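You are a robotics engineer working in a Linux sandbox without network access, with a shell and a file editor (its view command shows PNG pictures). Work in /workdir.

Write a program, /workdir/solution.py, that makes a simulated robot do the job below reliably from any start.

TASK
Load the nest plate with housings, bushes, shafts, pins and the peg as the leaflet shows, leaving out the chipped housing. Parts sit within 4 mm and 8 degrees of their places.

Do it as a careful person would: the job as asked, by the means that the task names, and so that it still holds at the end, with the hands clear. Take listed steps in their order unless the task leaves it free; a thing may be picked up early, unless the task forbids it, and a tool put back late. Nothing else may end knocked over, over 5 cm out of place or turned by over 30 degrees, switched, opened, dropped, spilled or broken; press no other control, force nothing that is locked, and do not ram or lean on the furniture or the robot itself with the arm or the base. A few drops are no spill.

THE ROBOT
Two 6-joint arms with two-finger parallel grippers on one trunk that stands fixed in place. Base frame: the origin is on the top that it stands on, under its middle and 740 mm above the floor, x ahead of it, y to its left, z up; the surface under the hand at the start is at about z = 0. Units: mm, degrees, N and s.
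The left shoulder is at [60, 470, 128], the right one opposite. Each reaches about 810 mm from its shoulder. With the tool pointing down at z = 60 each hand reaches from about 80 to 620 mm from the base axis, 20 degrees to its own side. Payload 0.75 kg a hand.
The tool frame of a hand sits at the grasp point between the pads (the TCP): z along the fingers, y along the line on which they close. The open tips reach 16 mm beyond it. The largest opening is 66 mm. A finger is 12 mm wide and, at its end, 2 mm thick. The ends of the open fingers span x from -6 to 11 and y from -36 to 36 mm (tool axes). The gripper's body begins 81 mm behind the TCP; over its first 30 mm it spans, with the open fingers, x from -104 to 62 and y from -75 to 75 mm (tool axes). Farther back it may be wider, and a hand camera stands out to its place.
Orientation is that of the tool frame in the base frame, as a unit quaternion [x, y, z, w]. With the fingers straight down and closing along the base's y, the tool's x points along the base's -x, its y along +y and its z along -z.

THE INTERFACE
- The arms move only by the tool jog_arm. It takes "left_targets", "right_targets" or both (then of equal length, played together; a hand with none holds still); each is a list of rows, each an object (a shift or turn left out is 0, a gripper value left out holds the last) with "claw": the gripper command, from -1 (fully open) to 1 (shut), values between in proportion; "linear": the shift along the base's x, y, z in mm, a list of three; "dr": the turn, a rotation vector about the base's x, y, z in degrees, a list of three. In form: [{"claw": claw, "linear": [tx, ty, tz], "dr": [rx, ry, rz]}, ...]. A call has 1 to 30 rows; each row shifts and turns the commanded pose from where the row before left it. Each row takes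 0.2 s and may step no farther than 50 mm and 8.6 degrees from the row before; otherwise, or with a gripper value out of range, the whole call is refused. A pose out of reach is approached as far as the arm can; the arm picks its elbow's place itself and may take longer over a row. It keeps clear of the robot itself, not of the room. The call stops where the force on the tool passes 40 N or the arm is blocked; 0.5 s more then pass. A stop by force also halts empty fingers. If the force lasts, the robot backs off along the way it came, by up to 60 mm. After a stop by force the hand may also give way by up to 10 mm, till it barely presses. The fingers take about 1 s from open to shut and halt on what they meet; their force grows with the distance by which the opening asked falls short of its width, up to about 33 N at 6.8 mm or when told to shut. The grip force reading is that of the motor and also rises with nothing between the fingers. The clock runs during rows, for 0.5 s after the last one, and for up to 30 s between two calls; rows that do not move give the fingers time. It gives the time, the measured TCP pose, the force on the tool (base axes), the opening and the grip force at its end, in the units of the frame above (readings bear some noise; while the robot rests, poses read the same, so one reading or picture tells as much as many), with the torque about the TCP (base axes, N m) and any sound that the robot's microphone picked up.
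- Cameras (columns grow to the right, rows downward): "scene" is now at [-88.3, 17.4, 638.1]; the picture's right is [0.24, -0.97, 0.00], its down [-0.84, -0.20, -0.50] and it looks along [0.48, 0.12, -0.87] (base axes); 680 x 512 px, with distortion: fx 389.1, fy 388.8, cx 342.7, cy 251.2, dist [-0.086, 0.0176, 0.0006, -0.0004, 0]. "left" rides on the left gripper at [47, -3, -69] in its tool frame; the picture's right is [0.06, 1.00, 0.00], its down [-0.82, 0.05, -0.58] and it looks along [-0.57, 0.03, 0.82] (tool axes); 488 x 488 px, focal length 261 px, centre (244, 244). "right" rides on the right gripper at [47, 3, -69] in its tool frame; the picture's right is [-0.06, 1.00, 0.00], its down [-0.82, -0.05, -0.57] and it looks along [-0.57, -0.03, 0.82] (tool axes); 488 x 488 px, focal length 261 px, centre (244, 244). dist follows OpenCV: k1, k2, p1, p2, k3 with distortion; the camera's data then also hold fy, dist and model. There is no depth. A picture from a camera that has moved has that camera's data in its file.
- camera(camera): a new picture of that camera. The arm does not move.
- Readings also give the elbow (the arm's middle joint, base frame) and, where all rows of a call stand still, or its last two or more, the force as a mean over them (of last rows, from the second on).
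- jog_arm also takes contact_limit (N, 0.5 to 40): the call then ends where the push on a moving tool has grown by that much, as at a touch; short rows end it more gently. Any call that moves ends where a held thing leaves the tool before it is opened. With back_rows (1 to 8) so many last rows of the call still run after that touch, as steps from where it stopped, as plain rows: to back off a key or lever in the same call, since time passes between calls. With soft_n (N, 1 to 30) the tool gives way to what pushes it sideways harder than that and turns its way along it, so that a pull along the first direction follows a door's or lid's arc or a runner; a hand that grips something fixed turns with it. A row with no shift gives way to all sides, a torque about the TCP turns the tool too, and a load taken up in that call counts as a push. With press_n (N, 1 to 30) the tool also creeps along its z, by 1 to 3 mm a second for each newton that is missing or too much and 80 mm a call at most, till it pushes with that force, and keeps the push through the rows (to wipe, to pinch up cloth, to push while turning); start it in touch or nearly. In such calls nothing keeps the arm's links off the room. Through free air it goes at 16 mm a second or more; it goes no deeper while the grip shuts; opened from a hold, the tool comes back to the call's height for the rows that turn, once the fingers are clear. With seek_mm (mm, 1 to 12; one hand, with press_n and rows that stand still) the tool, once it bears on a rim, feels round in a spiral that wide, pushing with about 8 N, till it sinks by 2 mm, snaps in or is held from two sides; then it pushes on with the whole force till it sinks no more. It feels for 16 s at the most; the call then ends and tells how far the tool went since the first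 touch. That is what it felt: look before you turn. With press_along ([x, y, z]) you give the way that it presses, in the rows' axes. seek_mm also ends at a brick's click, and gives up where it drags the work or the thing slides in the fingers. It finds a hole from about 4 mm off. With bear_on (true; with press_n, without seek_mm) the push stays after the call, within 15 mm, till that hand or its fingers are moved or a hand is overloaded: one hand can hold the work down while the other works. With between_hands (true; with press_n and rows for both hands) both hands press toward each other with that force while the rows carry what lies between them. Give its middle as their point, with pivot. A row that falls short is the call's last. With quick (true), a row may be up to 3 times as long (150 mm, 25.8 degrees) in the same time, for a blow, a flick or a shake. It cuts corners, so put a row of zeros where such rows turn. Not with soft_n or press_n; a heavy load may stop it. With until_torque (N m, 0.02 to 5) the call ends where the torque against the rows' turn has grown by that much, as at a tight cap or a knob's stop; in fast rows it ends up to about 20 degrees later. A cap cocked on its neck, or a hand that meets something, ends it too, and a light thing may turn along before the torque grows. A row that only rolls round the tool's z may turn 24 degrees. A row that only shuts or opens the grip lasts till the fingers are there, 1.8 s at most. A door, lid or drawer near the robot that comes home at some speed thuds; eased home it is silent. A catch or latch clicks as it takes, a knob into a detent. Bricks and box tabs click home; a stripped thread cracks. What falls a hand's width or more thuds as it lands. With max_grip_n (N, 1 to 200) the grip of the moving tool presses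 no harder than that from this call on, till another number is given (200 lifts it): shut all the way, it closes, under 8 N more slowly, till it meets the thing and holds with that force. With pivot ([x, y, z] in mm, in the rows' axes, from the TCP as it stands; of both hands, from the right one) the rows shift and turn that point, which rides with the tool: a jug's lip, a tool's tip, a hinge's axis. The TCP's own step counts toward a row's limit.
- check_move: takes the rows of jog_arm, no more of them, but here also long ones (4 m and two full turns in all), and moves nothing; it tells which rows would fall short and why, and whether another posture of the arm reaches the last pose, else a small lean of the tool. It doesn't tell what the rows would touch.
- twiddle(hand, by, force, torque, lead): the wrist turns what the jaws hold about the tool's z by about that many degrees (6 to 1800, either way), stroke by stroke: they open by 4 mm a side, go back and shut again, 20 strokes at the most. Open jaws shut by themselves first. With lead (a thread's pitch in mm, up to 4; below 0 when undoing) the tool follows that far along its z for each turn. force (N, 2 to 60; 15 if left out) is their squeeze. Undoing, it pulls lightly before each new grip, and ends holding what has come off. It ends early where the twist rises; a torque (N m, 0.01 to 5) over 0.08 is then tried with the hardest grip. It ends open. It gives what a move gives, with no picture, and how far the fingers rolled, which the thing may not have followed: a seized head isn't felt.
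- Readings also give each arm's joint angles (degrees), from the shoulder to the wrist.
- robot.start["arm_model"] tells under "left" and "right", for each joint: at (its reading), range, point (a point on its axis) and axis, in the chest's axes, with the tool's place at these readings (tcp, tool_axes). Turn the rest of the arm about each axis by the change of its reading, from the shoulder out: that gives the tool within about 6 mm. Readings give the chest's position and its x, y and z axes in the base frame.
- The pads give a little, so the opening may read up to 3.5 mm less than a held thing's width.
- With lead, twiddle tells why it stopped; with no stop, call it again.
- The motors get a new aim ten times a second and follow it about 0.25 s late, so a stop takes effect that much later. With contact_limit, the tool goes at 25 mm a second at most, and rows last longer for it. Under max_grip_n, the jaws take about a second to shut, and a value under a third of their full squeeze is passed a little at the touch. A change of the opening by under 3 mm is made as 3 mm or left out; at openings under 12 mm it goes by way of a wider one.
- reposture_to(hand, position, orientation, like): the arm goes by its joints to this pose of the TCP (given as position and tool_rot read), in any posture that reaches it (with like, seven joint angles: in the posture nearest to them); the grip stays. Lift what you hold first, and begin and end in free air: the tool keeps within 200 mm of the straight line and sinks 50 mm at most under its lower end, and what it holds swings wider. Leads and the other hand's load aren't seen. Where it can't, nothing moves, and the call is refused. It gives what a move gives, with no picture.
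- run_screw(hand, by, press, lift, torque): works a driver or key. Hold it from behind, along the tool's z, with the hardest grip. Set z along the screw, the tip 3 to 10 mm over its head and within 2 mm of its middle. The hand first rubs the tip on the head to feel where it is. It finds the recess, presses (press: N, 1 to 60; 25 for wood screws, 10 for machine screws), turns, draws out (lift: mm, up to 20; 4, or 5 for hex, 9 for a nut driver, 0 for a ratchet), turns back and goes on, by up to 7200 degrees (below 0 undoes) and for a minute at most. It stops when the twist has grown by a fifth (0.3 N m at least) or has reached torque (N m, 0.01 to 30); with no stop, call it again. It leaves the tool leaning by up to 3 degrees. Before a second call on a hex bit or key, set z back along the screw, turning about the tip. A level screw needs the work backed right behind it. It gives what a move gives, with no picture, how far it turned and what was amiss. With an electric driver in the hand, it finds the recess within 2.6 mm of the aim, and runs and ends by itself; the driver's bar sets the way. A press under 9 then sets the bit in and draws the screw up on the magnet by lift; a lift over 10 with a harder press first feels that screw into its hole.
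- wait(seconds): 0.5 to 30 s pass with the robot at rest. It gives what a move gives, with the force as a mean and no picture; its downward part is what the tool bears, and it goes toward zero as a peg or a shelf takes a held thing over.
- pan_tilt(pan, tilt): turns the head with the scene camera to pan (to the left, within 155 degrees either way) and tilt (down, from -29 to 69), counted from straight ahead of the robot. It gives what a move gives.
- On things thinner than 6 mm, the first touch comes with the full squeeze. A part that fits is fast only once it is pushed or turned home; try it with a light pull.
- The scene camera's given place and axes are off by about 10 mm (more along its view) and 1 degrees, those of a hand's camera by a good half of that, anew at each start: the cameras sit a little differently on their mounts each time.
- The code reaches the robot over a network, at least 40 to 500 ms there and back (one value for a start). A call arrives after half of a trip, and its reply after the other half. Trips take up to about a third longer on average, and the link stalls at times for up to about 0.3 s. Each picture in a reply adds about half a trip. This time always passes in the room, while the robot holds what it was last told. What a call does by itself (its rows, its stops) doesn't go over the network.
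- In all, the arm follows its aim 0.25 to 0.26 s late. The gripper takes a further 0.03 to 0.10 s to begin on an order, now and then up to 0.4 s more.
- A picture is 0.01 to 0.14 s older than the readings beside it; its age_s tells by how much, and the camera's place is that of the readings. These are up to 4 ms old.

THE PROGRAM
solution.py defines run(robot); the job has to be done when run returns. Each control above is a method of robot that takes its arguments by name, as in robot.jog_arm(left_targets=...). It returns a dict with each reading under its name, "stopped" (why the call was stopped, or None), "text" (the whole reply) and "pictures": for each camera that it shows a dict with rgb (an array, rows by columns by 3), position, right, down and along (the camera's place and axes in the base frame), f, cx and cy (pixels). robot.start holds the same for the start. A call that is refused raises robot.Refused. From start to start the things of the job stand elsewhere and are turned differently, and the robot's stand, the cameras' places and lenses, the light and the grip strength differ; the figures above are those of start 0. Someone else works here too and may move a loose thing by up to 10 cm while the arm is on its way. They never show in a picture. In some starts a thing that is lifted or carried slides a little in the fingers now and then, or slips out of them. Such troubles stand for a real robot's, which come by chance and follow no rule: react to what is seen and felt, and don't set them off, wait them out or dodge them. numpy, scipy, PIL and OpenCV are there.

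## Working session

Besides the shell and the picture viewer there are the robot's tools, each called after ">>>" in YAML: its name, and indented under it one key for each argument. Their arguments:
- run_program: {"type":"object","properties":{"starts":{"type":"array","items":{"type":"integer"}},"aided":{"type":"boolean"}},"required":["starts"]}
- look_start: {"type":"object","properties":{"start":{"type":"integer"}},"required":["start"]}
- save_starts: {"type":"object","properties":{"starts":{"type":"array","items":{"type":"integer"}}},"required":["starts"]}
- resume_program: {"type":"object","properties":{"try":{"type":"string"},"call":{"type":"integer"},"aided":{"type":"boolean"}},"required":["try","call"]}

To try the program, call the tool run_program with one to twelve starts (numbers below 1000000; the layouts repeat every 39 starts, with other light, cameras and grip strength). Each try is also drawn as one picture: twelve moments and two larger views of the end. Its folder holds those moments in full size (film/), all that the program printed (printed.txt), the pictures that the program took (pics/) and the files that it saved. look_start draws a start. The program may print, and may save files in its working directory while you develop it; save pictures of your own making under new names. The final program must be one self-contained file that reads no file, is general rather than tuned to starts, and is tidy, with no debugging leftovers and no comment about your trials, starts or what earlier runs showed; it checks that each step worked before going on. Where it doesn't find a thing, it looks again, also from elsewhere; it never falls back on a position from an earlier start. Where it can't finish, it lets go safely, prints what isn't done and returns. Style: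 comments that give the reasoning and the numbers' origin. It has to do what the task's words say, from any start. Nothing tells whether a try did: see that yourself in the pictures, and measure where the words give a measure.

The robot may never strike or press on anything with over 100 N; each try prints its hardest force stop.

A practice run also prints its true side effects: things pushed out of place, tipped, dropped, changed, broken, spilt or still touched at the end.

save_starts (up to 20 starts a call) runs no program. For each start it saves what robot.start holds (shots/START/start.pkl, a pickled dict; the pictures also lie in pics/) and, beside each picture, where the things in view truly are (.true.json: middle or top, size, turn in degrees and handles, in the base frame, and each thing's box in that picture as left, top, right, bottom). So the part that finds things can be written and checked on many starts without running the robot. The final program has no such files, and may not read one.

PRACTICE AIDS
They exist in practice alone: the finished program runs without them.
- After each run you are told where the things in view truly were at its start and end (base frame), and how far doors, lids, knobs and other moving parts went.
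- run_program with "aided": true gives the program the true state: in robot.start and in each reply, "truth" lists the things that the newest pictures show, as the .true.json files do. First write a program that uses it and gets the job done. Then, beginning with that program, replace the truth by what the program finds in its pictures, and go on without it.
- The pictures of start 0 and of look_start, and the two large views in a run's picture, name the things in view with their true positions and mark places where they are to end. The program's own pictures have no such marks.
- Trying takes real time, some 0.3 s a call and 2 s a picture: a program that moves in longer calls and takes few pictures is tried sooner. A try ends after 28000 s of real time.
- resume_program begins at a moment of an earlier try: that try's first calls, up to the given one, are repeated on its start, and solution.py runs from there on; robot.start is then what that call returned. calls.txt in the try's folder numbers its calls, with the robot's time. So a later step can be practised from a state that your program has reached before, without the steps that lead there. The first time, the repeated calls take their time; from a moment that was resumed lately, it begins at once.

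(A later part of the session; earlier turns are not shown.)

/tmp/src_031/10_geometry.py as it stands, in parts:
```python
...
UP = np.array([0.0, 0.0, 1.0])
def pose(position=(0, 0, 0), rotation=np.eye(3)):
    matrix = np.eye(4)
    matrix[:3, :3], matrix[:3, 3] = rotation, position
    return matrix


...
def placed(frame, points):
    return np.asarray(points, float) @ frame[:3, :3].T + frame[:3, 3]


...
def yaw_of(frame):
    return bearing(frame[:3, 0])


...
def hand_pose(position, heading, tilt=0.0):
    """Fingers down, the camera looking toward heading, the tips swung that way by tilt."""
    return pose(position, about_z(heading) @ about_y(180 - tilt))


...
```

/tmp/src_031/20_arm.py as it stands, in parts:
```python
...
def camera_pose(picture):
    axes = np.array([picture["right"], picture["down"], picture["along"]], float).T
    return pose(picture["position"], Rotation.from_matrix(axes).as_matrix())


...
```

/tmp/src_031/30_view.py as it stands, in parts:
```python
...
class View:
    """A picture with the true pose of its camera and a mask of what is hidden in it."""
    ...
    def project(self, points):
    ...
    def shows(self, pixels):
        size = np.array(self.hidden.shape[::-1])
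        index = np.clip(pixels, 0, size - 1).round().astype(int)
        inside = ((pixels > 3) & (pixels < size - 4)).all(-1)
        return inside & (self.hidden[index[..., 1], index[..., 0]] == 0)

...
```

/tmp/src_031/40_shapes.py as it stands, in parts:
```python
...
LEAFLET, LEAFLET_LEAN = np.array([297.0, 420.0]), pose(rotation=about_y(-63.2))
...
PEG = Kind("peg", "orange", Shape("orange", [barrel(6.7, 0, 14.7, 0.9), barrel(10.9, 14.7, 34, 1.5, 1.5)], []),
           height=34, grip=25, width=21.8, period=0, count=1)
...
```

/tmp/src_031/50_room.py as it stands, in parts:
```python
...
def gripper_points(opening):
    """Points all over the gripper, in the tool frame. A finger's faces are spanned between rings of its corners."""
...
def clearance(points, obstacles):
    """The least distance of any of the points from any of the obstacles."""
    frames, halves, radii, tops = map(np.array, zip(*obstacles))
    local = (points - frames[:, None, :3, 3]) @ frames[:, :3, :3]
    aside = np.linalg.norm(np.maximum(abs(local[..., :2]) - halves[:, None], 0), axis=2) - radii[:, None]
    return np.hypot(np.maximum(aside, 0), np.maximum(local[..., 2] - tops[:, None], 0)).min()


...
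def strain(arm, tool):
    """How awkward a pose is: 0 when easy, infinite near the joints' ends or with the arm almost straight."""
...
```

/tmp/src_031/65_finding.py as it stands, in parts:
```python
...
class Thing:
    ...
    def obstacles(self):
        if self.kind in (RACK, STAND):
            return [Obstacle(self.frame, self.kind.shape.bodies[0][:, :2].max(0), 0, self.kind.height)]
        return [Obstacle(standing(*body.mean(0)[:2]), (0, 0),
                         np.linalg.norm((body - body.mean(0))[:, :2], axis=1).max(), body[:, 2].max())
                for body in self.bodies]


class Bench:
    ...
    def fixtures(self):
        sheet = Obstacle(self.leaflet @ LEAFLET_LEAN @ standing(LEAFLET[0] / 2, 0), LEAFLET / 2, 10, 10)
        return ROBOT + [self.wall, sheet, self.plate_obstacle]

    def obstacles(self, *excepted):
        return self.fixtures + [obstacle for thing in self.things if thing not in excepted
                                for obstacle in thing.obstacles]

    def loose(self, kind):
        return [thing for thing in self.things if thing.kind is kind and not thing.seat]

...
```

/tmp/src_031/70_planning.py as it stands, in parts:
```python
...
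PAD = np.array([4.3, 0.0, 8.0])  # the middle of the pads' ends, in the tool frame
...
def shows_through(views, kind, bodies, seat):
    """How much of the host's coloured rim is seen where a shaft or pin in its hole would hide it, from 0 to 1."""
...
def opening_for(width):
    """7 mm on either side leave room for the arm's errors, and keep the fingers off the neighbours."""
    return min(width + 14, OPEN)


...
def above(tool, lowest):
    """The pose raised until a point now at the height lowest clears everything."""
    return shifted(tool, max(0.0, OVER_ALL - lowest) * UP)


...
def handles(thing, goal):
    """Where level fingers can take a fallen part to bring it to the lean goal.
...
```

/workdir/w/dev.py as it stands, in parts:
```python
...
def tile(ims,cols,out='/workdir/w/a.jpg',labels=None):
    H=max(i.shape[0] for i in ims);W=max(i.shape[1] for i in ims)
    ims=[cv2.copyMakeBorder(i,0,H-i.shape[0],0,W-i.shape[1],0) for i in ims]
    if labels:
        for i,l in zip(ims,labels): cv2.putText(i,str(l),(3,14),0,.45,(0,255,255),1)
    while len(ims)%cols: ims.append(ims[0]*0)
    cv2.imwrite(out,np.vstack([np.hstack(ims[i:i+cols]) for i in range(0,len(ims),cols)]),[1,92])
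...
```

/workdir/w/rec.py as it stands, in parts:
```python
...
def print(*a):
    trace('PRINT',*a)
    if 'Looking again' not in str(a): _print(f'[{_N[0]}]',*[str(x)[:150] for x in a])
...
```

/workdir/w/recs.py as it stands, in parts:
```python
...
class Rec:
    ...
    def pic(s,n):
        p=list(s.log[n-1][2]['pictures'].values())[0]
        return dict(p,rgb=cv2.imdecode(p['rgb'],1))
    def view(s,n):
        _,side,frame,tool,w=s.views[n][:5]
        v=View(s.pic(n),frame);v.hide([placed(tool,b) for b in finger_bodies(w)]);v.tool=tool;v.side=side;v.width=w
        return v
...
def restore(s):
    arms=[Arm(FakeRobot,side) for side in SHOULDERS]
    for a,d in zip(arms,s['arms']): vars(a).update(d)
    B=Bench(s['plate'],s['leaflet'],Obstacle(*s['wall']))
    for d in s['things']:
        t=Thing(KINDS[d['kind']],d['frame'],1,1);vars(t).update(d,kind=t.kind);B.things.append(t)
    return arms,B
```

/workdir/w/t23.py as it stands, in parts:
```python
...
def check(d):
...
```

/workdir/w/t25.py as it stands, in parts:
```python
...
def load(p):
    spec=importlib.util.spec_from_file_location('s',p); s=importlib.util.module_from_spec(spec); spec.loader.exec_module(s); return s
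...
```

View /workdir/runs/032_start326/film.png

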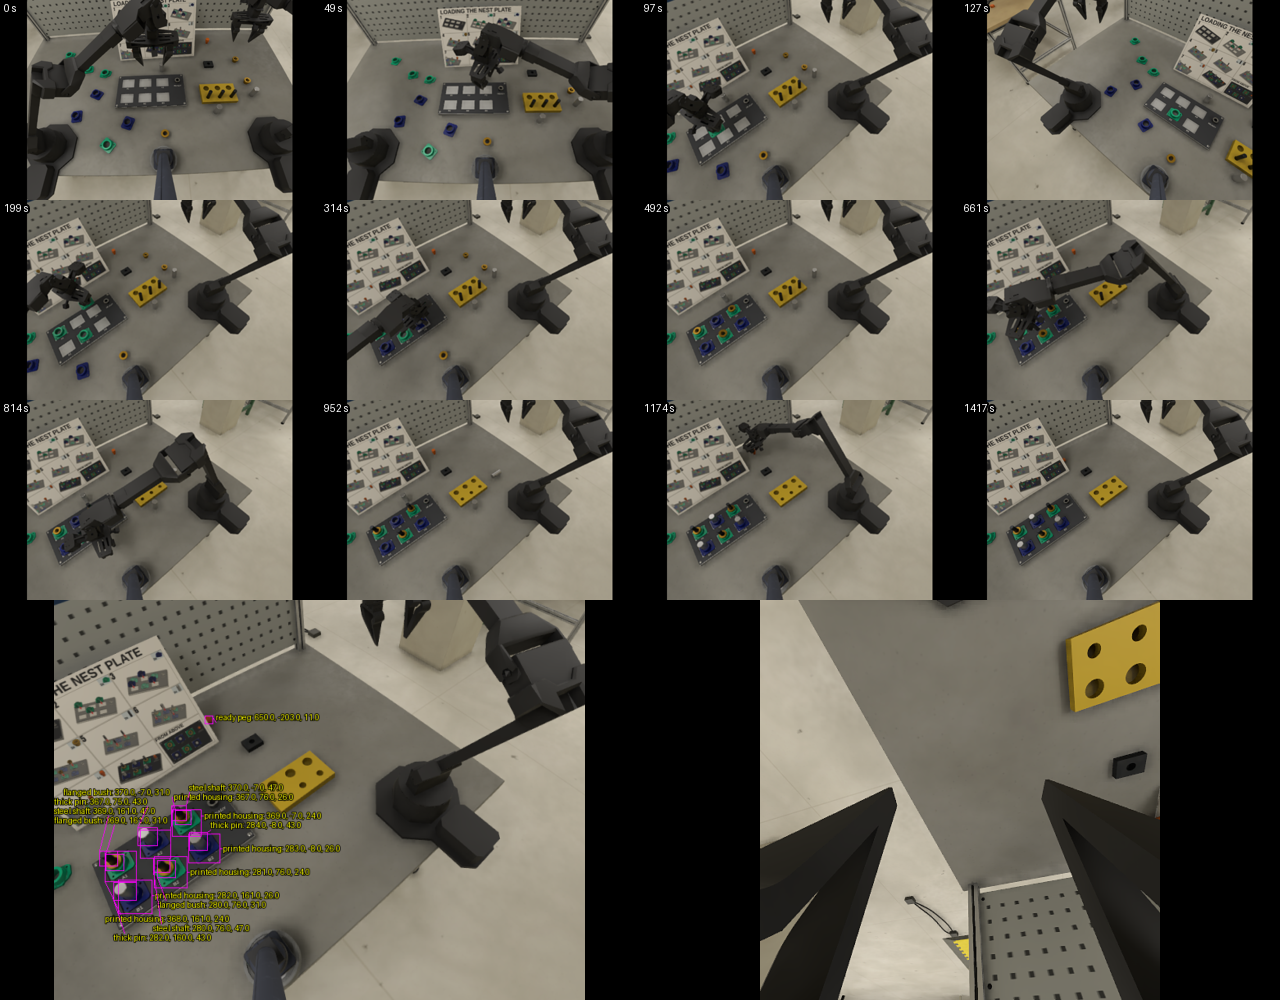

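```bash
cd /workdir && cat src/20_arm.py | sed -n 1,186p && cat src/50_room.py
```

```text
# ---------------------------------------------------------------- arms

# Link lengths and joint ranges, as robot.start["arm_model"] gives them.
SHOULDERS = {"left": np.array([60.0, 470.0, 128.0]), "right": np.array([60.0, -470.0, 128.0])}
UPPER_ARM, FOREARM, HAND = np.array([59.5, 0.0, 300.0]), 300.0, 200.0
JOINT_LOW = np.array([-175, -104, 2, -175, -105, -175.0])
JOINT_HIGH = np.array([175, 70, 178, 175, 126, 175.0])
# The hand cameras' nominal poses in the tool frame.
MOUNTS = {"left": pose([47, -3, -67.85], turned([-28.07, -26.43, 83.65])),
          "right": pose([47, 3, -67.9], turned([-26.86, -28.51, 90.22]))}
OPEN = 66.0
# Measured: each joint rests this far beyond its command (sag), less what friction holds back (play),
# without load and for each 300 mm of the lever on which the hand's weight pulls.
SAG, SAG_BY_LEVER = np.array([0, -0.1, -0.05, 0, 0.0, 0]), np.array([0, 0.8, 0.6, 0.5, 0.5, 0])
PLAY, PLAY_BY_LEVER = np.array([0.33, 0.15, 0.15, 0.18, 0.18, 0.36]), np.array([0, 0.4, 0.35, 0.3, 0.3, 0])


def forward(shoulder, joints):
    """Tool pose for the six joint angles."""
    frame = about_z(joints[0]) @ about_y(joints[1])
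    elbow = shoulder + frame @ UPPER_ARM
    frame = frame @ about_y(joints[2])
    wrist = elbow + FOREARM * frame[:, 2]
    frame = frame @ about_z(joints[3]) @ about_y(joints[4]) @ about_z(joints[5])
    return pose(wrist + HAND * frame[:, 2], frame)


def backward(shoulder, tool):
    """Joint angles (elbow up) for a tool pose; beyond reach, those of the stretched arm."""
    wrist = tool[:3, 3] - HAND * tool[:3, 2] - shoulder
    upper, crank = np.linalg.norm(UPPER_ARM), np.arctan2(UPPER_ARM[0], UPPER_ARM[2])
    bend = np.arccos(np.clip((wrist @ wrist - upper ** 2 - FOREARM ** 2) / (2 * upper * FOREARM), -1, 1))
    lift = (np.arctan2(np.hypot(*wrist[:2]), wrist[2])
            - np.arctan2(FOREARM * np.sin(bend), upper + FOREARM * np.cos(bend)))
    arm = np.r_[bearing(wrist), np.degrees([lift - crank, bend + crank])]
    rest = (about_z(arm[0]) @ about_y(arm[1] + arm[2])).T @ tool[:3, :3]
    return np.r_[arm, bearing(rest[:, 2]), lean_of(rest), bearing([-rest[2, 0], rest[2, 1]])]


def levers(joints):
    """Horizontal lever of the hand's middle about each joint, in units of 300 mm."""
    tool = forward(np.zeros(3), np.r_[0, joints[1:]])
    hand, elbow = tool[:3, 3] - HAND / 2 * tool[:3, 2], about_y(joints[1]) @ UPPER_ARM
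    return np.array([0, hand[0], hand[0] - elbow[0], hand[1], HAND / 2 * tool[0, 2], 0]) / 300


def camera_pose(picture):
    axes = np.array([picture["right"], picture["down"], picture["along"]], float).T
    return pose(picture["position"], Rotation.from_matrix(axes).as_matrix())


def paced(poses, stride):
    """Thin out a dense list of poses to rows of at most stride mm, starting and ending gently."""
    steps = [step_between(a, b) for a, b in zip(poses, poses[1:])]
    # 6.5 degrees a row leave room below the robot's 8.6 for the friction to be made up.
    length = np.cumsum([0] + [max(np.linalg.norm(s[:3]) / stride, np.linalg.norm(s[3:]) / 6.5) for s in steps])
    count = int(length[-1]) + 3
    speed = np.minimum(1, (0.5 + np.minimum(np.arange(count), np.arange(count)[::-1])) / 2)
    marks = np.interp(np.cumsum(speed) / speed.sum() * length[-1], length, np.arange(len(poses)))
    whole = np.minimum(marks.astype(int), len(steps) - 1)
    return [nudged(poses[i], steps[i] * (mark - i)) for i, mark in zip(whole, marks)]


class Setback(Exception):
    """Something went otherwise than planned; the job looks again and plans anew."""


class NoWay(Setback):
    """A move was not begun, because something stands in its way."""


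class Arm:
    """An arm with its calibration, and with moves that make up for its soft, sticky joints.

    Poses are true poses; joint angles are as the motors read them.
    """

    def __init__(self, robot, side):
        self.robot, self.side, self.shoulder = robot, side, SHOULDERS[side]
        self.errors = np.zeros(12)  # of the six joint readings and of the camera's mount
        self.opening = OPEN
        self.note(robot.start)
        self.command, self.command_known = self.joints, False
        self.shunned = []  # the poses in which something went wrong
        self.way = np.ones(6)  # the direction in which each joint moved last
        self.learned = np.zeros((2, 6))  # what the lag has differed from its model, for either direction

    def note(self, reading):
        """Take in a reading. Its joint angles are rounded to 0.1 degrees; its position sharpens them."""
        sign = -1 if self.side == "left" else 1
        joints = np.delete(reading[self.side + "_joint angles"], 2) * [sign, 1, 1, sign, 1, sign]
        here = forward(self.shoulder, joints)[:3, 3]
        slopes = np.array([forward(self.shoulder, joints + step)[:3, 3] - here for step in np.eye(6)])
        miss = reading[self.side + "_position"] - here
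        self.joints = joints + slopes @ np.linalg.solve(slopes.T @ slopes + 10 * np.eye(3), miss)
        self.width, self.stopped = reading[self.side + "_width"], reading.get("stopped")

    @property
    def tool(self):
        return forward(self.shoulder, self.joints + self.errors[:6])

    def joints_for(self, tool):
        return backward(self.shoulder, tool) - self.errors[:6]

    def camera_at(self, joints, errors):
        return nudged(forward(self.shoulder, joints + errors[:6]), errors[6:]) @ MOUNTS[self.side]

    def look(self):
        picture = self.robot.camera(camera=self.side)["pictures"][self.side]
        view = View(picture, self.camera_at(self.joints, self.errors))
        view.hide([placed(self.tool, body) for body in finger_bodies(self.width)])
        return view

    def lag(self, joints):
        lever = levers(joints)
        return (SAG + SAG_BY_LEVER * lever - self.way * (PLAY + PLAY_BY_LEVER * abs(lever))
                + self.learned[(self.way > 0).astype(int), range(6)])

    def reset_to(self, joints):
        """Rows count from the commanded pose, which a stop leaves unknown; this makes it known again."""
        goal = forward(self.shoulder, joints)
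        try:
            self.note(self.robot.reposture_to(hand=self.side, position=goal[:3, 3].tolist(),
                                              orientation=Rotation.from_matrix(goal[:3, :3]).as_quat().tolist()))
        except self.robot.Refused:
            return  # the estimate is good enough to get to a freer place, where this is tried again
        self.command, self.command_known = joints, not self.stopped

    def play(self, rows):
        """Run rows; False if they fell short. A stop, by force or because a part fell, is a setback."""
        for first in range(0, len(rows), 30):
            part = [dict(row, claw=1 - 2 * self.opening / OPEN) for row in rows[first:first + 30]]
            try:
                reply = self.robot.jog_arm(**{self.side + "_targets": part})
                self.note(reply)
            except self.robot.Refused as refusal:
                self.stopped = f"a move was refused: {refusal}"
            if self.stopped or "out of reach" in reply["text"]:
                self.command, self.command_known = self.joints - self.lag(self.joints), False
                if self.stopped:
                    raise Setback(self.stopped.split(";")[0])
                return False
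        return True

    def follow(self, poses, free=True):
        """Pass through the poses, one a row. A move that ends in free air teaches the joints' lag."""
        rows, last, aim = [], self.joints, forward(self.shoulder, self.command)
        for joints in map(self.joints_for, poses):
            moving = abs(joints - last) > 0.05  # less than that is lost in the readings' rounding
            self.way = np.where(moving, np.sign(joints - last), self.way)
            self.command = np.where(moving, joints - self.lag(joints), self.command)
            last, before, aim = np.where(moving, joints, last), aim, forward(self.shoulder, self.command)
            shift, turn = aim[:3, 3] - before[:3, 3], turn_of(aim[:3, :3] @ before[:3, :3].T)
            count = 1 + int(max(np.linalg.norm(shift) / 49, np.linalg.norm(turn) / 8.5))
            rows += [{"linear": (shift / count).tolist(), "dr": (turn / count).tolist()}] * count
        moved = last != self.joints
        if not self.play(rows + [{}]):
            return False
        if free:
            surprise = self.joints - self.command - self.lag(last)
            self.learned[(self.way > 0).astype(int), range(6)] += 0.7 * moved * np.clip(surprise, -1, 1)
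        return True

    def move(self, goal, stride=20.0, free=True):
        """A short straight move."""
        start = self.tool
        return self.follow(paced([start, goal], stride), free)

    def swung(self, point, spot):
        """The present pose with the wrist turned just so far that a point of the tool is over a spot.

        The wrist joints have short levers, so their friction costs tenths of a millimetre,
        where that of the shoulder and elbow costs several.
        """
        wrist = placed(self.tool, [0, 0, -HAND])
        lever = placed(self.tool, point) - wrist
        shift = np.r_[(spot - placed(self.tool, point))[:2], 0]
        rotation = turned(np.degrees(np.cross(UP, shift) / lever[2]))
        return pose(wrist - rotation @ wrist, rotation) @ self.tool

    def set_fingers(self, opening):
        """A row that only moves the fingers lasts till they are there; the second lets the grip build up."""
        self.opening = opening
        self.play([{}, {}])


# ---------------------------------------------------------------- keeping clear

# Solid from its top down, over a rectangle of these half sides that is widened by the radius.
Obstacle = collections.namedtuple("Obstacle", "frame half radius top")

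# The head's pole with its foot, and each arm's base plate and turret.
ROBOT = [Obstacle(pose(), (0, 0), 30, 700), Obstacle(pose(), (0, 0), 54, 90)] + [
    Obstacle(standing(*shoulder[:2]), (0, 0), radius, top)
    for shoulder in SHOULDERS.values() for radius, top in ((108, 10), (75, 220))]
ROBOT_BODIES = [placed(part.frame, barrel(part.radius + 5, 0, min(part.top, 500))) for part in ROBOT]
# Nothing on the bench or the loaded plate is higher than 78 mm; the rest is for the arm's sag.
OVER_ALL = 92.0


def box(low, high, spacing=13):
    """Points on the faces of a box. With 13 mm between them, no 16 mm shaft gets in unnoticed."""
    points = grid(*(np.linspace(a, b, 2 + (b - a) // spacing) for a, b in zip(low, high)))
    return points[((points == low) | (points == high)).any(1)]


# Behind the fingers: their rail, the hand camera, the camera block opposite, and the wrist, which stays high.
GRIPPER = np.vstack([box([-30, -75, -111], [30, 75, -81]), box([43, -15, -97], [62, 15, -75]),
                     box([-108, -25, -150], [-58, 25, -98]), box([-45, -45, -245], [45, 45, -140], 46)])


def gripper_points(opening):
    """Points all over the gripper, in the tool frame. A finger's faces are spanned between rings of its corners."""
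    corners = np.array(finger_bodies(opening))
    rings = corners[:, [[0, 1, 3, 2], [6, 4, 5, 7], [6, 8, 9, 7], [10, 12, 13, 11]]]
    rings = np.linspace(rings, np.roll(rings, 1, 2), 3, endpoint=False, axis=2)
    faces = [np.linspace(rings[:, first], rings[:, first + 1], count) for first, count in ((0, 6), (2, 4))]
    return np.vstack([*(face.reshape(-1, 3) for face in faces), GRIPPER])


def clearance(points, obstacles):
    """The least distance of any of the points from any of the obstacles."""
    frames, halves, radii, tops = map(np.array, zip(*obstacles))
    local = (points - frames[:, None, :3, 3]) @ frames[:, :3, :3]
    aside = np.linalg.norm(np.maximum(abs(local[..., :2]) - halves[:, None], 0), axis=2) - radii[:, None]
    return np.hypot(np.maximum(aside, 0), np.maximum(local[..., 2] - tops[:, None], 0)).min()


def base_room(arm, joints):
    """As check_move shows, the robot keeps the gripper 0 to 18 mm clear of a drum as wide as the
    arm's base plate and 100 mm high, going by the joints' readings. This is the room left."""
    tool, drum = forward(arm.shoulder, joints), Obstacle(standing(*arm.shoulder[:2]), (0, 0), 108, 100)
    return np.inf if apart(tool, drum.frame) > 300 else clearance(placed(tool, gripper_points(55)), [drum])


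def strain(arm, tool):
    """How awkward a pose is: 0 when easy, infinite near the joints' ends or with the arm almost straight."""
    joints = arm.joints_for(tool)
    inside = (joints > JOINT_LOW + [5, 5, 33, 5, 120, 12]) & (joints < JOINT_HIGH - [5, 5, 15, 5, 5, 12])
    room = base_room(arm, joints) if inside.all() else 0
    if room == 0:
        return np.inf
    return np.sum(np.square([max(0, 65 - joints[2]) / 15, joints[3] / 40, joints[5] / 100, max(0, 20 - room) / 5]))


def passable(arm, tool):
    """Near a straight elbow or wrist the joints would have to race to follow the rows."""
    joints = arm.joints_for(tool)
    inside = (joints > JOINT_LOW + [3, 3, 23, 45, 113, 3]) & (joints < JOINT_HIGH - [3, 3, 3, 45, 3, 3])
    return inside.all() and base_room(arm, joints) > 0


def polar(arm, tool):
    """A tool pose as radius, bearing and height about the shoulder, heading from that bearing, and tilt."""
    offset, heading = tool[:3, 3] - arm.shoulder, heading_of(tool)
    tilt = bearing([-tool[2, 2], tool[:3, 2] @ about_z(heading)[:, 0]])
    return np.array([np.hypot(*offset[:2]), bearing(offset), tool[2, 3], wrapped(heading - bearing(offset)), tilt])


def from_polar(arm, radius, angle, height, heading, tilt):
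    return hand_pose(np.r_[(arm.shoulder + radius * about_z(angle)[:, 0])[:2], height], angle + heading, tilt)


def route(arm, goal, points, obstacles):
    """Poses from here to the goal, in an arc round the shoulder; drawn in, raised or untilted if need be."""
    start, end = polar(arm, arm.tool), polar(arm, goal)
    # Where it is tight at either end, the way between need be no roomier.
    wanted = np.clip(min(clearance(placed(tool, points), obstacles) for tool in (arm.tool, goal)) - 2, 1, 25)
    ways = []
    for rise, radius, tilt in itertools.product((0, 60, 130, 200), (np.inf, 420, 300), (1, 0)):
        corners = np.array([start, start, end, end])
        corners[1:3, 0] = np.minimum(corners[1:3, 0], radius)
        corners[1:3, 2] += rise
        corners[1:3, 4] *= tilt
        poses = [from_polar(arm, *stop) for a, b in zip(corners, corners[1:]) if (a != b).any()
                 for stop in np.linspace(a, b, 31)[1:]] + [goal]
        rooms = np.array([clearance(placed(tool, points), obstacles) for tool in poses])
        # A hand that starts in touch with something has a few steps to get clear.
        room, smooth = rooms[min((rooms > 0).argmax(), 4):].min(), all(passable(arm, tool) for tool in poses)
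        if room > 0:
            ways.append((smooth, room, poses))
        if smooth and room >= wanted:
            break
    if not ways:
        arm.shunned.append(goal)
        raise NoWay(f"the {arm.side} hand has no free way")
    return [arm.tool] + max(ways, key=lambda way: way[:2])[2]


def wall_behind(view, leaflet):
    """The pegboard, as an obstacle. Its raised lower edge is the longest, strongest line behind the leaflet."""
    # The stand's base plate is 193 mm deep, and the sheet hides the bench up to 330 mm to either side.
    depths, across = np.arange(190, 460, 4), np.r_[-560:-329:10, 330:561:10]
    best = 4.0, leaflet @ standing(193, 0)
    for yaw in range(-12, 13):
        frame = leaflet @ standing(0, 0, 0, yaw)
        pixels = view.project(placed(frame, grid(depths, across, [0]))).reshape(len(depths), -1, 2)
        steps = abs(np.diff(sample(view.rgb, pixels).mean(2), axis=0)) * view.shows(pixels[1:])
        line = np.percentile(steps, 40, axis=1)
        if line.max() > best[0]:
            # Seen from the head, that edge lies up to 35 mm behind the board's face.
            best = line.max(), frame @ standing(depths[line.argmax()] - 35, 0)
    return Obstacle(best[1] @ standing(500, 0), (500, 2000), 0, 2000)
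```

```bash
cd /workdir && cat > /tmp/t.py <<'E'
exec(open('/workdir/w/recs.py').read())
S=pickle.load(open('/workdir/runs/032_start326/states.pkl','rb'))
print(sorted(S)[-22:])
arms,B=restore(S[626])
t=B.loose(PEG)[0];print(t.frame,t.middle,'leaflet',B.leaflet[:2,3],yaw_of(B.leaflet))
obs=B.obstacles(t)
arm=[a for a in arms if a.side=='right'][0]
for frame,heading,grip,width,lean in handles(t,90):
    for tilt in range(-40,56,10):
        tool=hand_pose(placed(frame,grip*UP)+4*UP,heading,tilt)@pose(-PAD)
        pts=placed(tool,gripper_points(opening_for(width)))
        print(round(heading),width,tilt,'strain',round(strain(arm,tool),1),round(strain(arm,above(tool,0)),1),'low',pts[:,2].min().round(1),'room',[round(clearance(pts,[o]),1) for o in B.fixtures[-3:]],round(clearance(pts,obs),1))
E
python3 /tmp/t.py
```

```text
[578, 585, 598, 612, 619, 626, 632, 638, 644, 650, 656, 662, 668, 674, 680, 686, 692, 698, 704, 710, 716, 722]
[[  -0.03    0.98    0.19  648.59]
 [   0.01    0.19   -0.98 -183.22]
 [  -1.     -0.03   -0.02   11.39]
 [   0.      0.      0.      1.  ]] [ 651.78 -199.91   11.13] leaflet [545.73  19.1 ] 2.0994267194178846
-79 21.8 -40 strain inf inf low 5.9 room [np.float64(21.5), np.float64(0.0), np.float64(228.1)] 0.0
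-79 21.8 -30 strain inf inf low 5.9 room [np.float64(24.3), np.float64(0.0), np.float64(222.2)] 0.0
-79 21.8 -20 strain inf inf low 6.1 room [np.float64(27.6), np.float64(0.0), np.float64(216.0)] 0.0
-79 21.8 -10 strain inf inf low 6.7 room [np.float64(31.4), np.float64(0.0), np.float64(209.6)] 0.0
-79 21.8 0 strain inf inf low 7.5 room [np.float64(35.5), np.float64(0.0), np.float64(200.2)] 0.0
-79 21.8 10 strain inf inf low 6.7 room [np.float64(38.7), np.float64(0.0), np.float64(189.6)] 0.0
-79 21.8 20 strain inf inf low 6.1 room [np.float64(42.1), np.float64(0.0), np.float64(179.3)] 0.0
-79 21.8 30 strain inf inf low 5.9 room [np.float64(45.5), np.float64(0.0), np.float64(169.7)] 0.0
-79 21.8 40 strain inf inf low 5.9 room [np.float64(48.7), np.float64(0.0), np.float64(161.3)] 0.0
-79 21.8 50 strain inf inf low 6.1 room [np.float64(51.8), np.float64(0.0), np.float64(153.6)] 0.0
101 21.8 -40 strain inf inf low 5.9 room [np.float64(50.1), np.float64(0.0), np.float64(157.3)] 0.0
101 21.8 -30 strain inf inf low 5.9 room [np.float64(47.0), np.float64(0.0), np.float64(165.1)] 0.0
101 21.8 -20 strain inf inf low 6.1 room [np.float64(43.7), np.float64(0.0), np.float64(174.4)] 0.0
101 21.8 -10 strain inf inf low 6.7 room [np.float64(40.4), np.float64(0.0), np.float64(184.7)] 0.0
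101 21.8 0 strain inf inf low 7.5 room [np.float64(37.2), np.float64(0.0), np.float64(195.5)] 0.0
101 21.8 10 strain inf inf low 6.7 room [np.float64(33.1), np.float64(0.0), np.float64(206.5)] 0.0
101 21.8 20 strain inf inf low 6.1 room [np.float64(29.3), np.float64(0.0), np.float64(217.3)] 0.0
101 21.8 30 strain inf inf low 5.9 room [np.float64(25.8), np.float64(0.0), np.float64(227.6)] 0.0
101 21.8 40 strain inf inf low 5.9 room [np.float64(22.9), np.float64(0.0), np.float64(234.0)] 0.0
101 21.8 50 strain inf inf low 6.1 room [np.float64(20.5), np.float64(0.0), np.float64(234.2)] 0.0
11 34 -40 strain inf inf low 6.0 room [np.float64(0.0), np.float64(0.0), np.float64(231.3)] 0.0
11 34 -30 strain inf inf low 6.0 room [np.float64(0.0), np.float64(0.0), np.float64(231.8)] 0.0
11 34 -20 strain inf inf low 6.3 room [np.float64(0.0), np.float64(0.0), np.float64(230.9)] 0.0
11 34 -10 strain inf inf low 6.8 room [np.float64(0.0), np.float64(0.0), np.float64(221.6)] 0.0
11 34 0 strain inf inf low 7.6 room [np.float64(2.5), np.float64(0.0), np.float64(211.8)] 0.0
11 34 10 strain inf inf low 6.8 room [np.float64(22.2), np.float64(0.0), np.float64(197.6)] 0.0
11 34 20 strain 3.8 inf low 6.3 room [np.float64(44.6), np.float64(0.0), np.float64(184.9)] 0.0
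11 34 30 strain 0.4 1.6 low 6.0 room [np.float64(69.1), np.float64(0.0), np.float64(169.6)] 0.0
11 34 40 strain 0.5 0.3 low 6.0 room [np.float64(94.9), np.float64(0.0), np.float64(150.5)] 0.0
11 34 50 strain 2.4 0.9 low 6.3 room [np.float64(103.3), np.float64(0.0), np.float64(130.3)] 0.0
-169 34 -40 strain 2.6 2.6 low 6.0 room [np.float64(103.5), np.float64(0.0), np.float64(117.4)] 0.0
-169 34 -30 strain 2.7 3.6 low 6.0 room [np.float64(104.1), np.float64(0.0), np.float64(128.5)] 0.0
-169 34 -20 strain inf inf low 6.3 room [np.float64(89.2), np.float64(0.0), np.float64(141.8)] 0.0
-169 34 -10 strain inf inf low 6.8 room [np.float64(72.9), np.float64(0.0), np.float64(159.9)] 0.0
-169 34 0 strain inf inf low 7.6 room [np.float64(58.0), np.float64(0.0), np.float64(180.9)] 0.0
-169 34 10 strain inf inf low 6.8 room [np.float64(26.1), np.float64(0.0), np.float64(203.4)] 0.0
-169 34 20 strain inf inf low 6.3 room [np.float64(0.0), np.float64(0.0), np.float64(226.3)] 0.0
-169 34 30 strain inf inf low 6.0 room [np.float64(0.0), np.float64(0.0), np.float64(231.8)] 0.0
-169 34 40 strain inf inf low 6.0 room [np.float64(0.0), np.float64(0.0), np.float64(231.3)] 0.0
-169 34 50 strain inf inf low 6.3 room [np.float64(0.0), np.float64(0.0), np.float64(231.0)] 0.0
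```

```bash
cd /workdir; ls shots | tr '\n' ' '; ls w
```

```text
0 1 10 11 12 13 14 15 16 17 18 19 2 20 21 22 23 24 25 26 27 28 29 3 30 31 32 33 34 35 36 37 38 4 5 6 7 8 9 R.pkl
a.jpg
ac.pkl
an2.py
armcal.py
armcal2.py
b.jpg
c.jpg
c1.py
c2.py
c3.py
c4.py
c5.py
c6.py
cr.py
craft.py
dev.py
drop.py
ed.py
ex1.py
ex2.py
ex3.py
ex4.py
ex9.py
fing.py
geo.py
geo2.py
geo3.py
geo4.py
hover.pkl
hunts.pkl
hunts.py
jq.py
jq2.py
kin.py
lag.py
lay.png
layouts.py
lf.py
lf2.py
lf3.py
m0.jpg
m1.jpg
m2.jpg
m3.jpg
m4.jpg
mkcraft.py
mont.py
pc.pkl
pg.py
pg2.py
picks.pkl
picks.py
platecal.py
platecal2.py
rec.py
recs.py
replay.py
s1.py
s2.py
s3.py
s4.py
seen.pkl
seen.py
sheet.py
sm.py
state.py
stub.py
t1.py
t10.py
t11.py
t12.py
t13.py
t14.py
t15.py
t16.py
t17.py
t2.py
t20.py
t21.py
t22.py
t23.py
t24.py
t25.py
t26.py
t27.py
t28.py
t3.py
t4.py
t5.py
t6.py
t7.py
t8.py
t9.py
top.py
tr.py
views.pkl
vis.py
```

```bash
cd /workdir
cat w/lf3.py; ls -d runs/*_start* | sed 's/.*start//' | awk '{print $1%39}' | sort -n | uniq -c | tr '\n' ' '
```

```text
exec(open('/workdir/w/recs.py').read())
# views that show the leaflet's lower right/left corner, with the model outline
r=sys.argv[1];R=Rec(r);S=pickle.load(open(R.dir+'/states.pkl','rb'));s=S[min(S)]
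F=s['leaflet']@LEAFLET_LEAN;c=np.array([[0,-210,0],[297,-210,0],[297,210,0],[0,210,0],[0,-210,0.]]);corner=placed(F,c[0])
ns=[n for n in sorted(R.views) if int(sys.argv[2])<=n<=int(sys.argv[3])];ims=[];lab=[];last=-99
for n in ns:
    v=R.view(n)
    if n-last<int(sys.argv[4]) or not v.shows(v.project(corner)) or (corner-v.eye)@v.frame[:3,2]<50: continue
    last=n;im,M=crop(v,corner,70,250)
    P=placed(F,np.vstack([np.linspace(a,b,90) for a,b in zip(c,c[1:])]));P=P[(P-v.eye)@v.frame[:3,2]>20]
    for u in v.project(P)@M[:,:2].T+M[:,2]: cv2.circle(im,tuple(u.round().astype(int).tolist()),1,(0,0,255),-1)
    ims.append(im);lab.append(f'{n}')
tile(ims[:18],6,labels=lab)
      8 0       8 1       6 2       5 3       3 4       8 5       3 6       5 7       4 8       6 9       6 10       5 11       5 12       6 13       5 14       4 15       5 16       4 17       5 18       4 19       4 20       4 21       3 22       2 23       2 24       2 25       2 26       3 27       3 28       3 29       2 30       2 31       2 32       3 33       6 34       2 35       3 36       2 37       4 38 
```

```bash
cd /workdir && cat > w/lf4.py <<'E'
exec(open('/workdir/w/recs.py').read())
import os,json
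by={}
for d in sorted(glob.glob('/workdir/runs/*_start*')):
    r=int(os.path.basename(d)[:3]);n=int(d.split('start')[-1])
    if r>=18 and os.path.exists(d+'/states.pkl') and os.path.exists(d+'/rec.pkl') and r not in (21,22,23,24,25,31): by[n%39]=d
print('missing',[i for i in range(39) if i not in by])
ims=[];lab=[]
for k in sorted(by):
    R=Rec(os.path.basename(by[k]));S=pickle.load(open(R.dir+'/states.pkl','rb'));s=S[min(S)]
    F=s['leaflet']@LEAFLET_LEAN
    U,A=np.meshgrid(np.linspace(95,-2,130),np.linspace(-62,-212,200),indexing='ij')
    P=placed(F,np.stack([U,A,0*U],-1))
    best=None
    for n in sorted(R.views):
        _,side,frame,tool,w=R.views[n][:5]
        loc=(P[::43,::66].reshape(-1,3)-frame[:3,3])@frame[:3,:3]
        if loc[:,2].min()<30 or (abs(loc[:,:2]/loc[:,2:])>0.9).any(): continue
        d=np.linalg.norm(loc.mean(0))
        if d<520 and (best is None or d<best[0]+40):
            v=R.view(n);sh=v.shows(v.project(P[::5,::5])).mean()
            if sh>0.93 and (best is None or d<best[0]): best=(d,v)
    if best: v=best[1]
    else:
        n=[i for i,l in enumerate(R.log) if l[0]=='camera' and l[1]['camera']=='scene'][0]+1
        p=R.pic(n);v=View(p,camera_pose(p)@s['head_error'])
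    uv=v.project(P).astype(np.float32)
    ims.append(np.clip(cv2.remap(v.rgb[...,::-1].copy(),uv[...,0].copy(),uv[...,1].copy(),cv2.INTER_CUBIC)*1.3,0,255).astype(np.uint8));lab.append(f'{k}{"" if best else " head"}')
tile(ims,7,labels=lab)
E
OMP_NUM_THREADS=1 python3 w/lf4.py
```

```text
missing []
```

View /workdir/w/a.jpg

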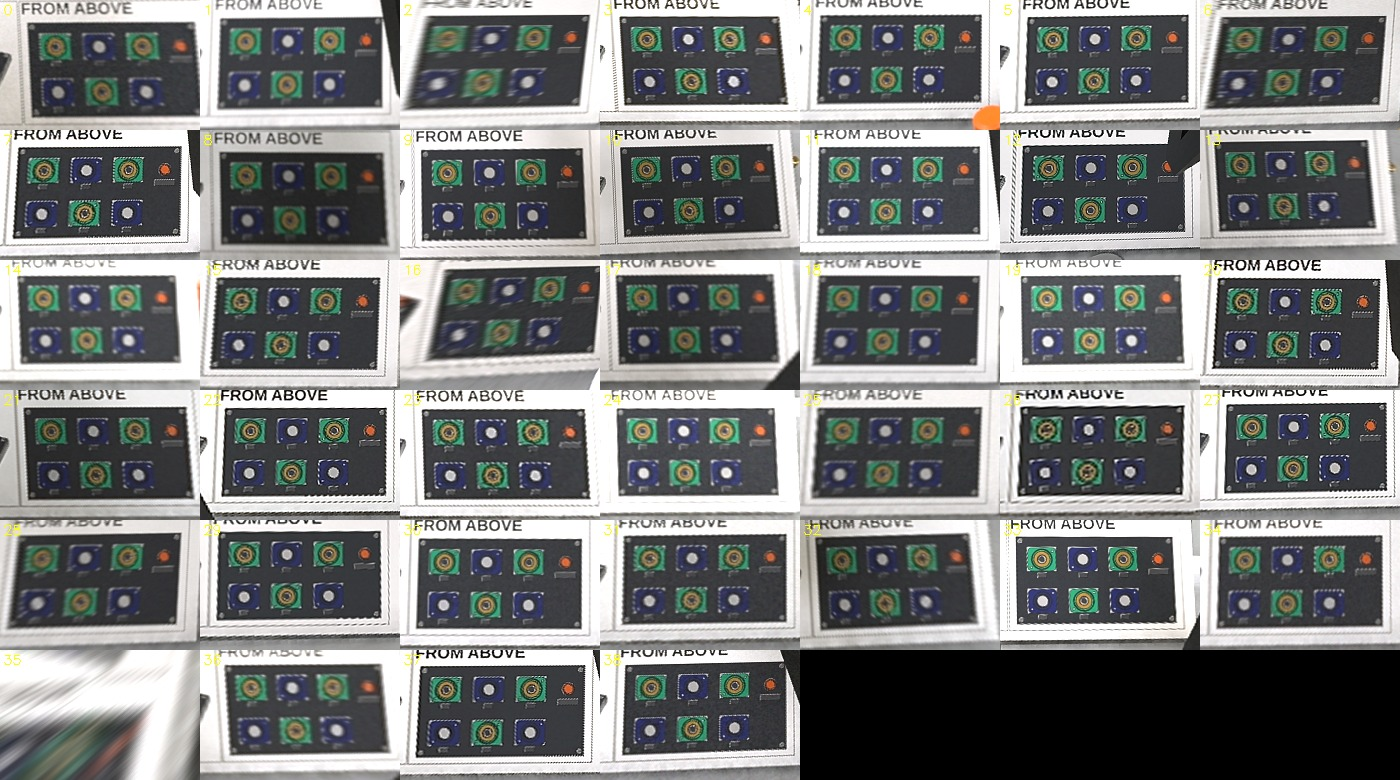

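```bash
cd /workdir && sed -e 's/for k in sorted(by):/for k in [35]:/' -e 's/if d<520 and/if abs((frame[:3,3]-P[60,100])@F[:3,2])>0.5*d and d<620 and/' -e 's/tile(ims,7/tile([cv2.resize(ims[0],None,fx=2,fy=2)],1/' w/lf4.py > /tmp/lf5.py && python3 /tmp/lf5.py && python3 build.py && cp solution.py /tmp/final_v2.py && awk 'length>120' solution.py | wc -l && python3 -m pyflakes solution.py 2>&1 | head; grep -n -i "trace\|#D\|start [0-9]\|open(\|pickle\|truth" solution.py; wc -l solution.py; cat src/60_calibration.py
```

```text
missing []
0
python3.13: No module named pyflakes
2102 solution.py
# ---------------------------------------------------------------- calibration

# How far the joints' readings (degrees) and a hand camera's mount (mm, degrees) may be off.
ARM_SPREAD = np.array([2.5, 2.5, 2.5, 2.5, 2.5, 2.5, 6, 6, 6, 0.6, 0.6, 0.6])
# Viewpoints round the plate: swing from the line to the shoulder, distance from the plate, height.
VIEWPOINTS = [(0, 100, 240), (65, 70, 150), (0, 230, 140), (-65, 70, 150), (0, 10, 190)]

# The pose, in a hand camera's frame, of the plate or of the hand's own fingertips, with points seen on it.
Sighting = collections.namedtuple("Sighting", "arm joints of_plate seen points")


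def facing(arm, spot, swing, distance, height, obstacles):
    """A pose in which the hand camera sees a spot, moved to or from the shoulder till it is free and in reach."""
    inward = np.r_[(arm.shoulder - spot)[:2], 0] / np.linalg.norm((arm.shoulder - spot)[:2])
    for retreat in sorted(range(480, -161, -20), key=abs):
        away = distance * about_z(swing) @ inward + retreat * inward
        # Close to the shoulder the hand has to go beyond the spot and look back under itself.
        sense = 1 if away @ inward > -0.5 * np.linalg.norm(away) else -1
        # The camera is 47 mm behind and 68 mm above the TCP; 26 degrees from the fingers' way it sees past them.
        dip = bearing([height + 68, sense * np.linalg.norm(away) + 47])
        tool = hand_pose(np.r_[(spot + away)[:2], height], bearing(-sense * away), np.clip(dip - 26, -35, 30))
        if dip > -20 and strain(arm, tool) < 4 and clearance(placed(tool, gripper_points(OPEN)), obstacles) > 35:
            return tool
    return None


def sighting_of(arm, view, shape, found):
    if found.support < 0.75 or found.count < 50:
        return []
    points = shape.edges(view, found.frame)[0]
    points = points[view.shows(view.project(placed(found.frame, points)))]
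    return [Sighting(arm, arm.joints, isinstance(shape, Plate), inverse(view.frame) @ found.frame,
                     points[::len(points) // 16])]


def sight_plate(arm, view, plate):
    """Measure the plate with a hand camera whose pose may still be several centimetres and degrees off."""
    guess, _ = best_match(view, Plate.pattern(), plate, (64, 64, 8))
    found = fit([view], Plate(), shifted(guess, Plate.TOP * UP), [15, 15, 15, 4, 4, 4], (14, 10, 7, 4, 2.5, 2))
    return sighting_of(arm, view, Plate(), found)


def sight_fingertips(arm, view):
    """The plate fixes the camera's mount to about 2 mm; the fingertips in its picture do the rest."""
    view.hidden[:] = 0
    found = fit([view], Fingertips(), arm.tool, [2, 2, 2, 0.3, 0.3, 0.3], (10, 6, 3, 2))
    return sighting_of(arm, view, Fingertips(), found)


def calibrate(arms, sightings, plate):
    """Set the arms' errors so that all sightings agree on one level plate, and return that plate's pose."""
    def unpack(x):
        return standing(x[0], x[1], Plate.TOP, x[2]), dict(zip(arms, x[3:].reshape(-1, 12)))

    def misses(x):
        frame, errors = unpack(x)
        rows = [(x - start)[:3] / [20, 20, 3], (x[3:].reshape(-1, 12) / ARM_SPREAD).ravel()]
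        for arm, joints, of_plate, seen, points in sightings:
            thing = frame if of_plate else forward(arm.shoulder, joints + errors[arm][:6])
            rays = placed(inverse(arm.camera_at(joints, errors[arm])) @ thing, points), placed(seen, points)
            # A ray is good to about 1/400 rad, the rounding of the joints' readings included.
            rows.append(400 * np.subtract(*(ray / np.linalg.norm(ray, axis=1, keepdims=True) for ray in rays)).ravel())
        return np.concatenate(rows)

    start = np.r_[plate[:2, 3], yaw_of(plate), np.ravel([arm.errors for arm in arms])]
    frame, errors = unpack(least_squares(misses, start, loss="soft_l1", f_scale=3).x)
    for arm in arms:
        arm.errors = errors[arm]
    return frame
```

View /workdir/w/a.jpg

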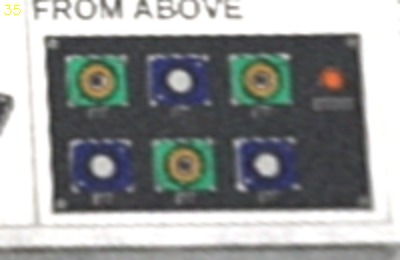

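```bash
cd /workdir && python3 - <<'E'
import ast,re,collections
s=open('solution.py').read();t=ast.parse(s)
words=collections.Counter(re.findall(r'\w+',s))
for n in ast.walk(t):
    if isinstance(n,(ast.FunctionDef,ast.ClassDef)) and words[n.name]<2: print('unused def',n.name)
    if isinstance(n,ast.alias) and words[(n.asname or n.name)]<2: print('unused import',n.name)
    if isinstance(n,ast.FunctionDef):
        st={x.id for x in ast.walk(n) if isinstance(x,ast.Name) and isinstance(x.ctx,ast.Store)}
        ld={x.id for x in ast.walk(n) if isinstance(x,ast.Name) and isinstance(x.ctx,ast.Load)}
        if st-ld-{'_'}: print(n.name,'unused local',st-ld-{'_'})
        a={x.arg for x in n.args.args}-ld-{'self','cls'}
        if a: print(n.name,'unused arg',a)
for n in t.body:
    if isinstance(n,ast.Assign):
        for x in ast.walk(n.targets[0]):
            if isinstance(x,ast.Name) and words[x.id]<2: print('unused const',x.id)
E
cmp solution.py /tmp/final_v2.py
```

```text
unused def run
```

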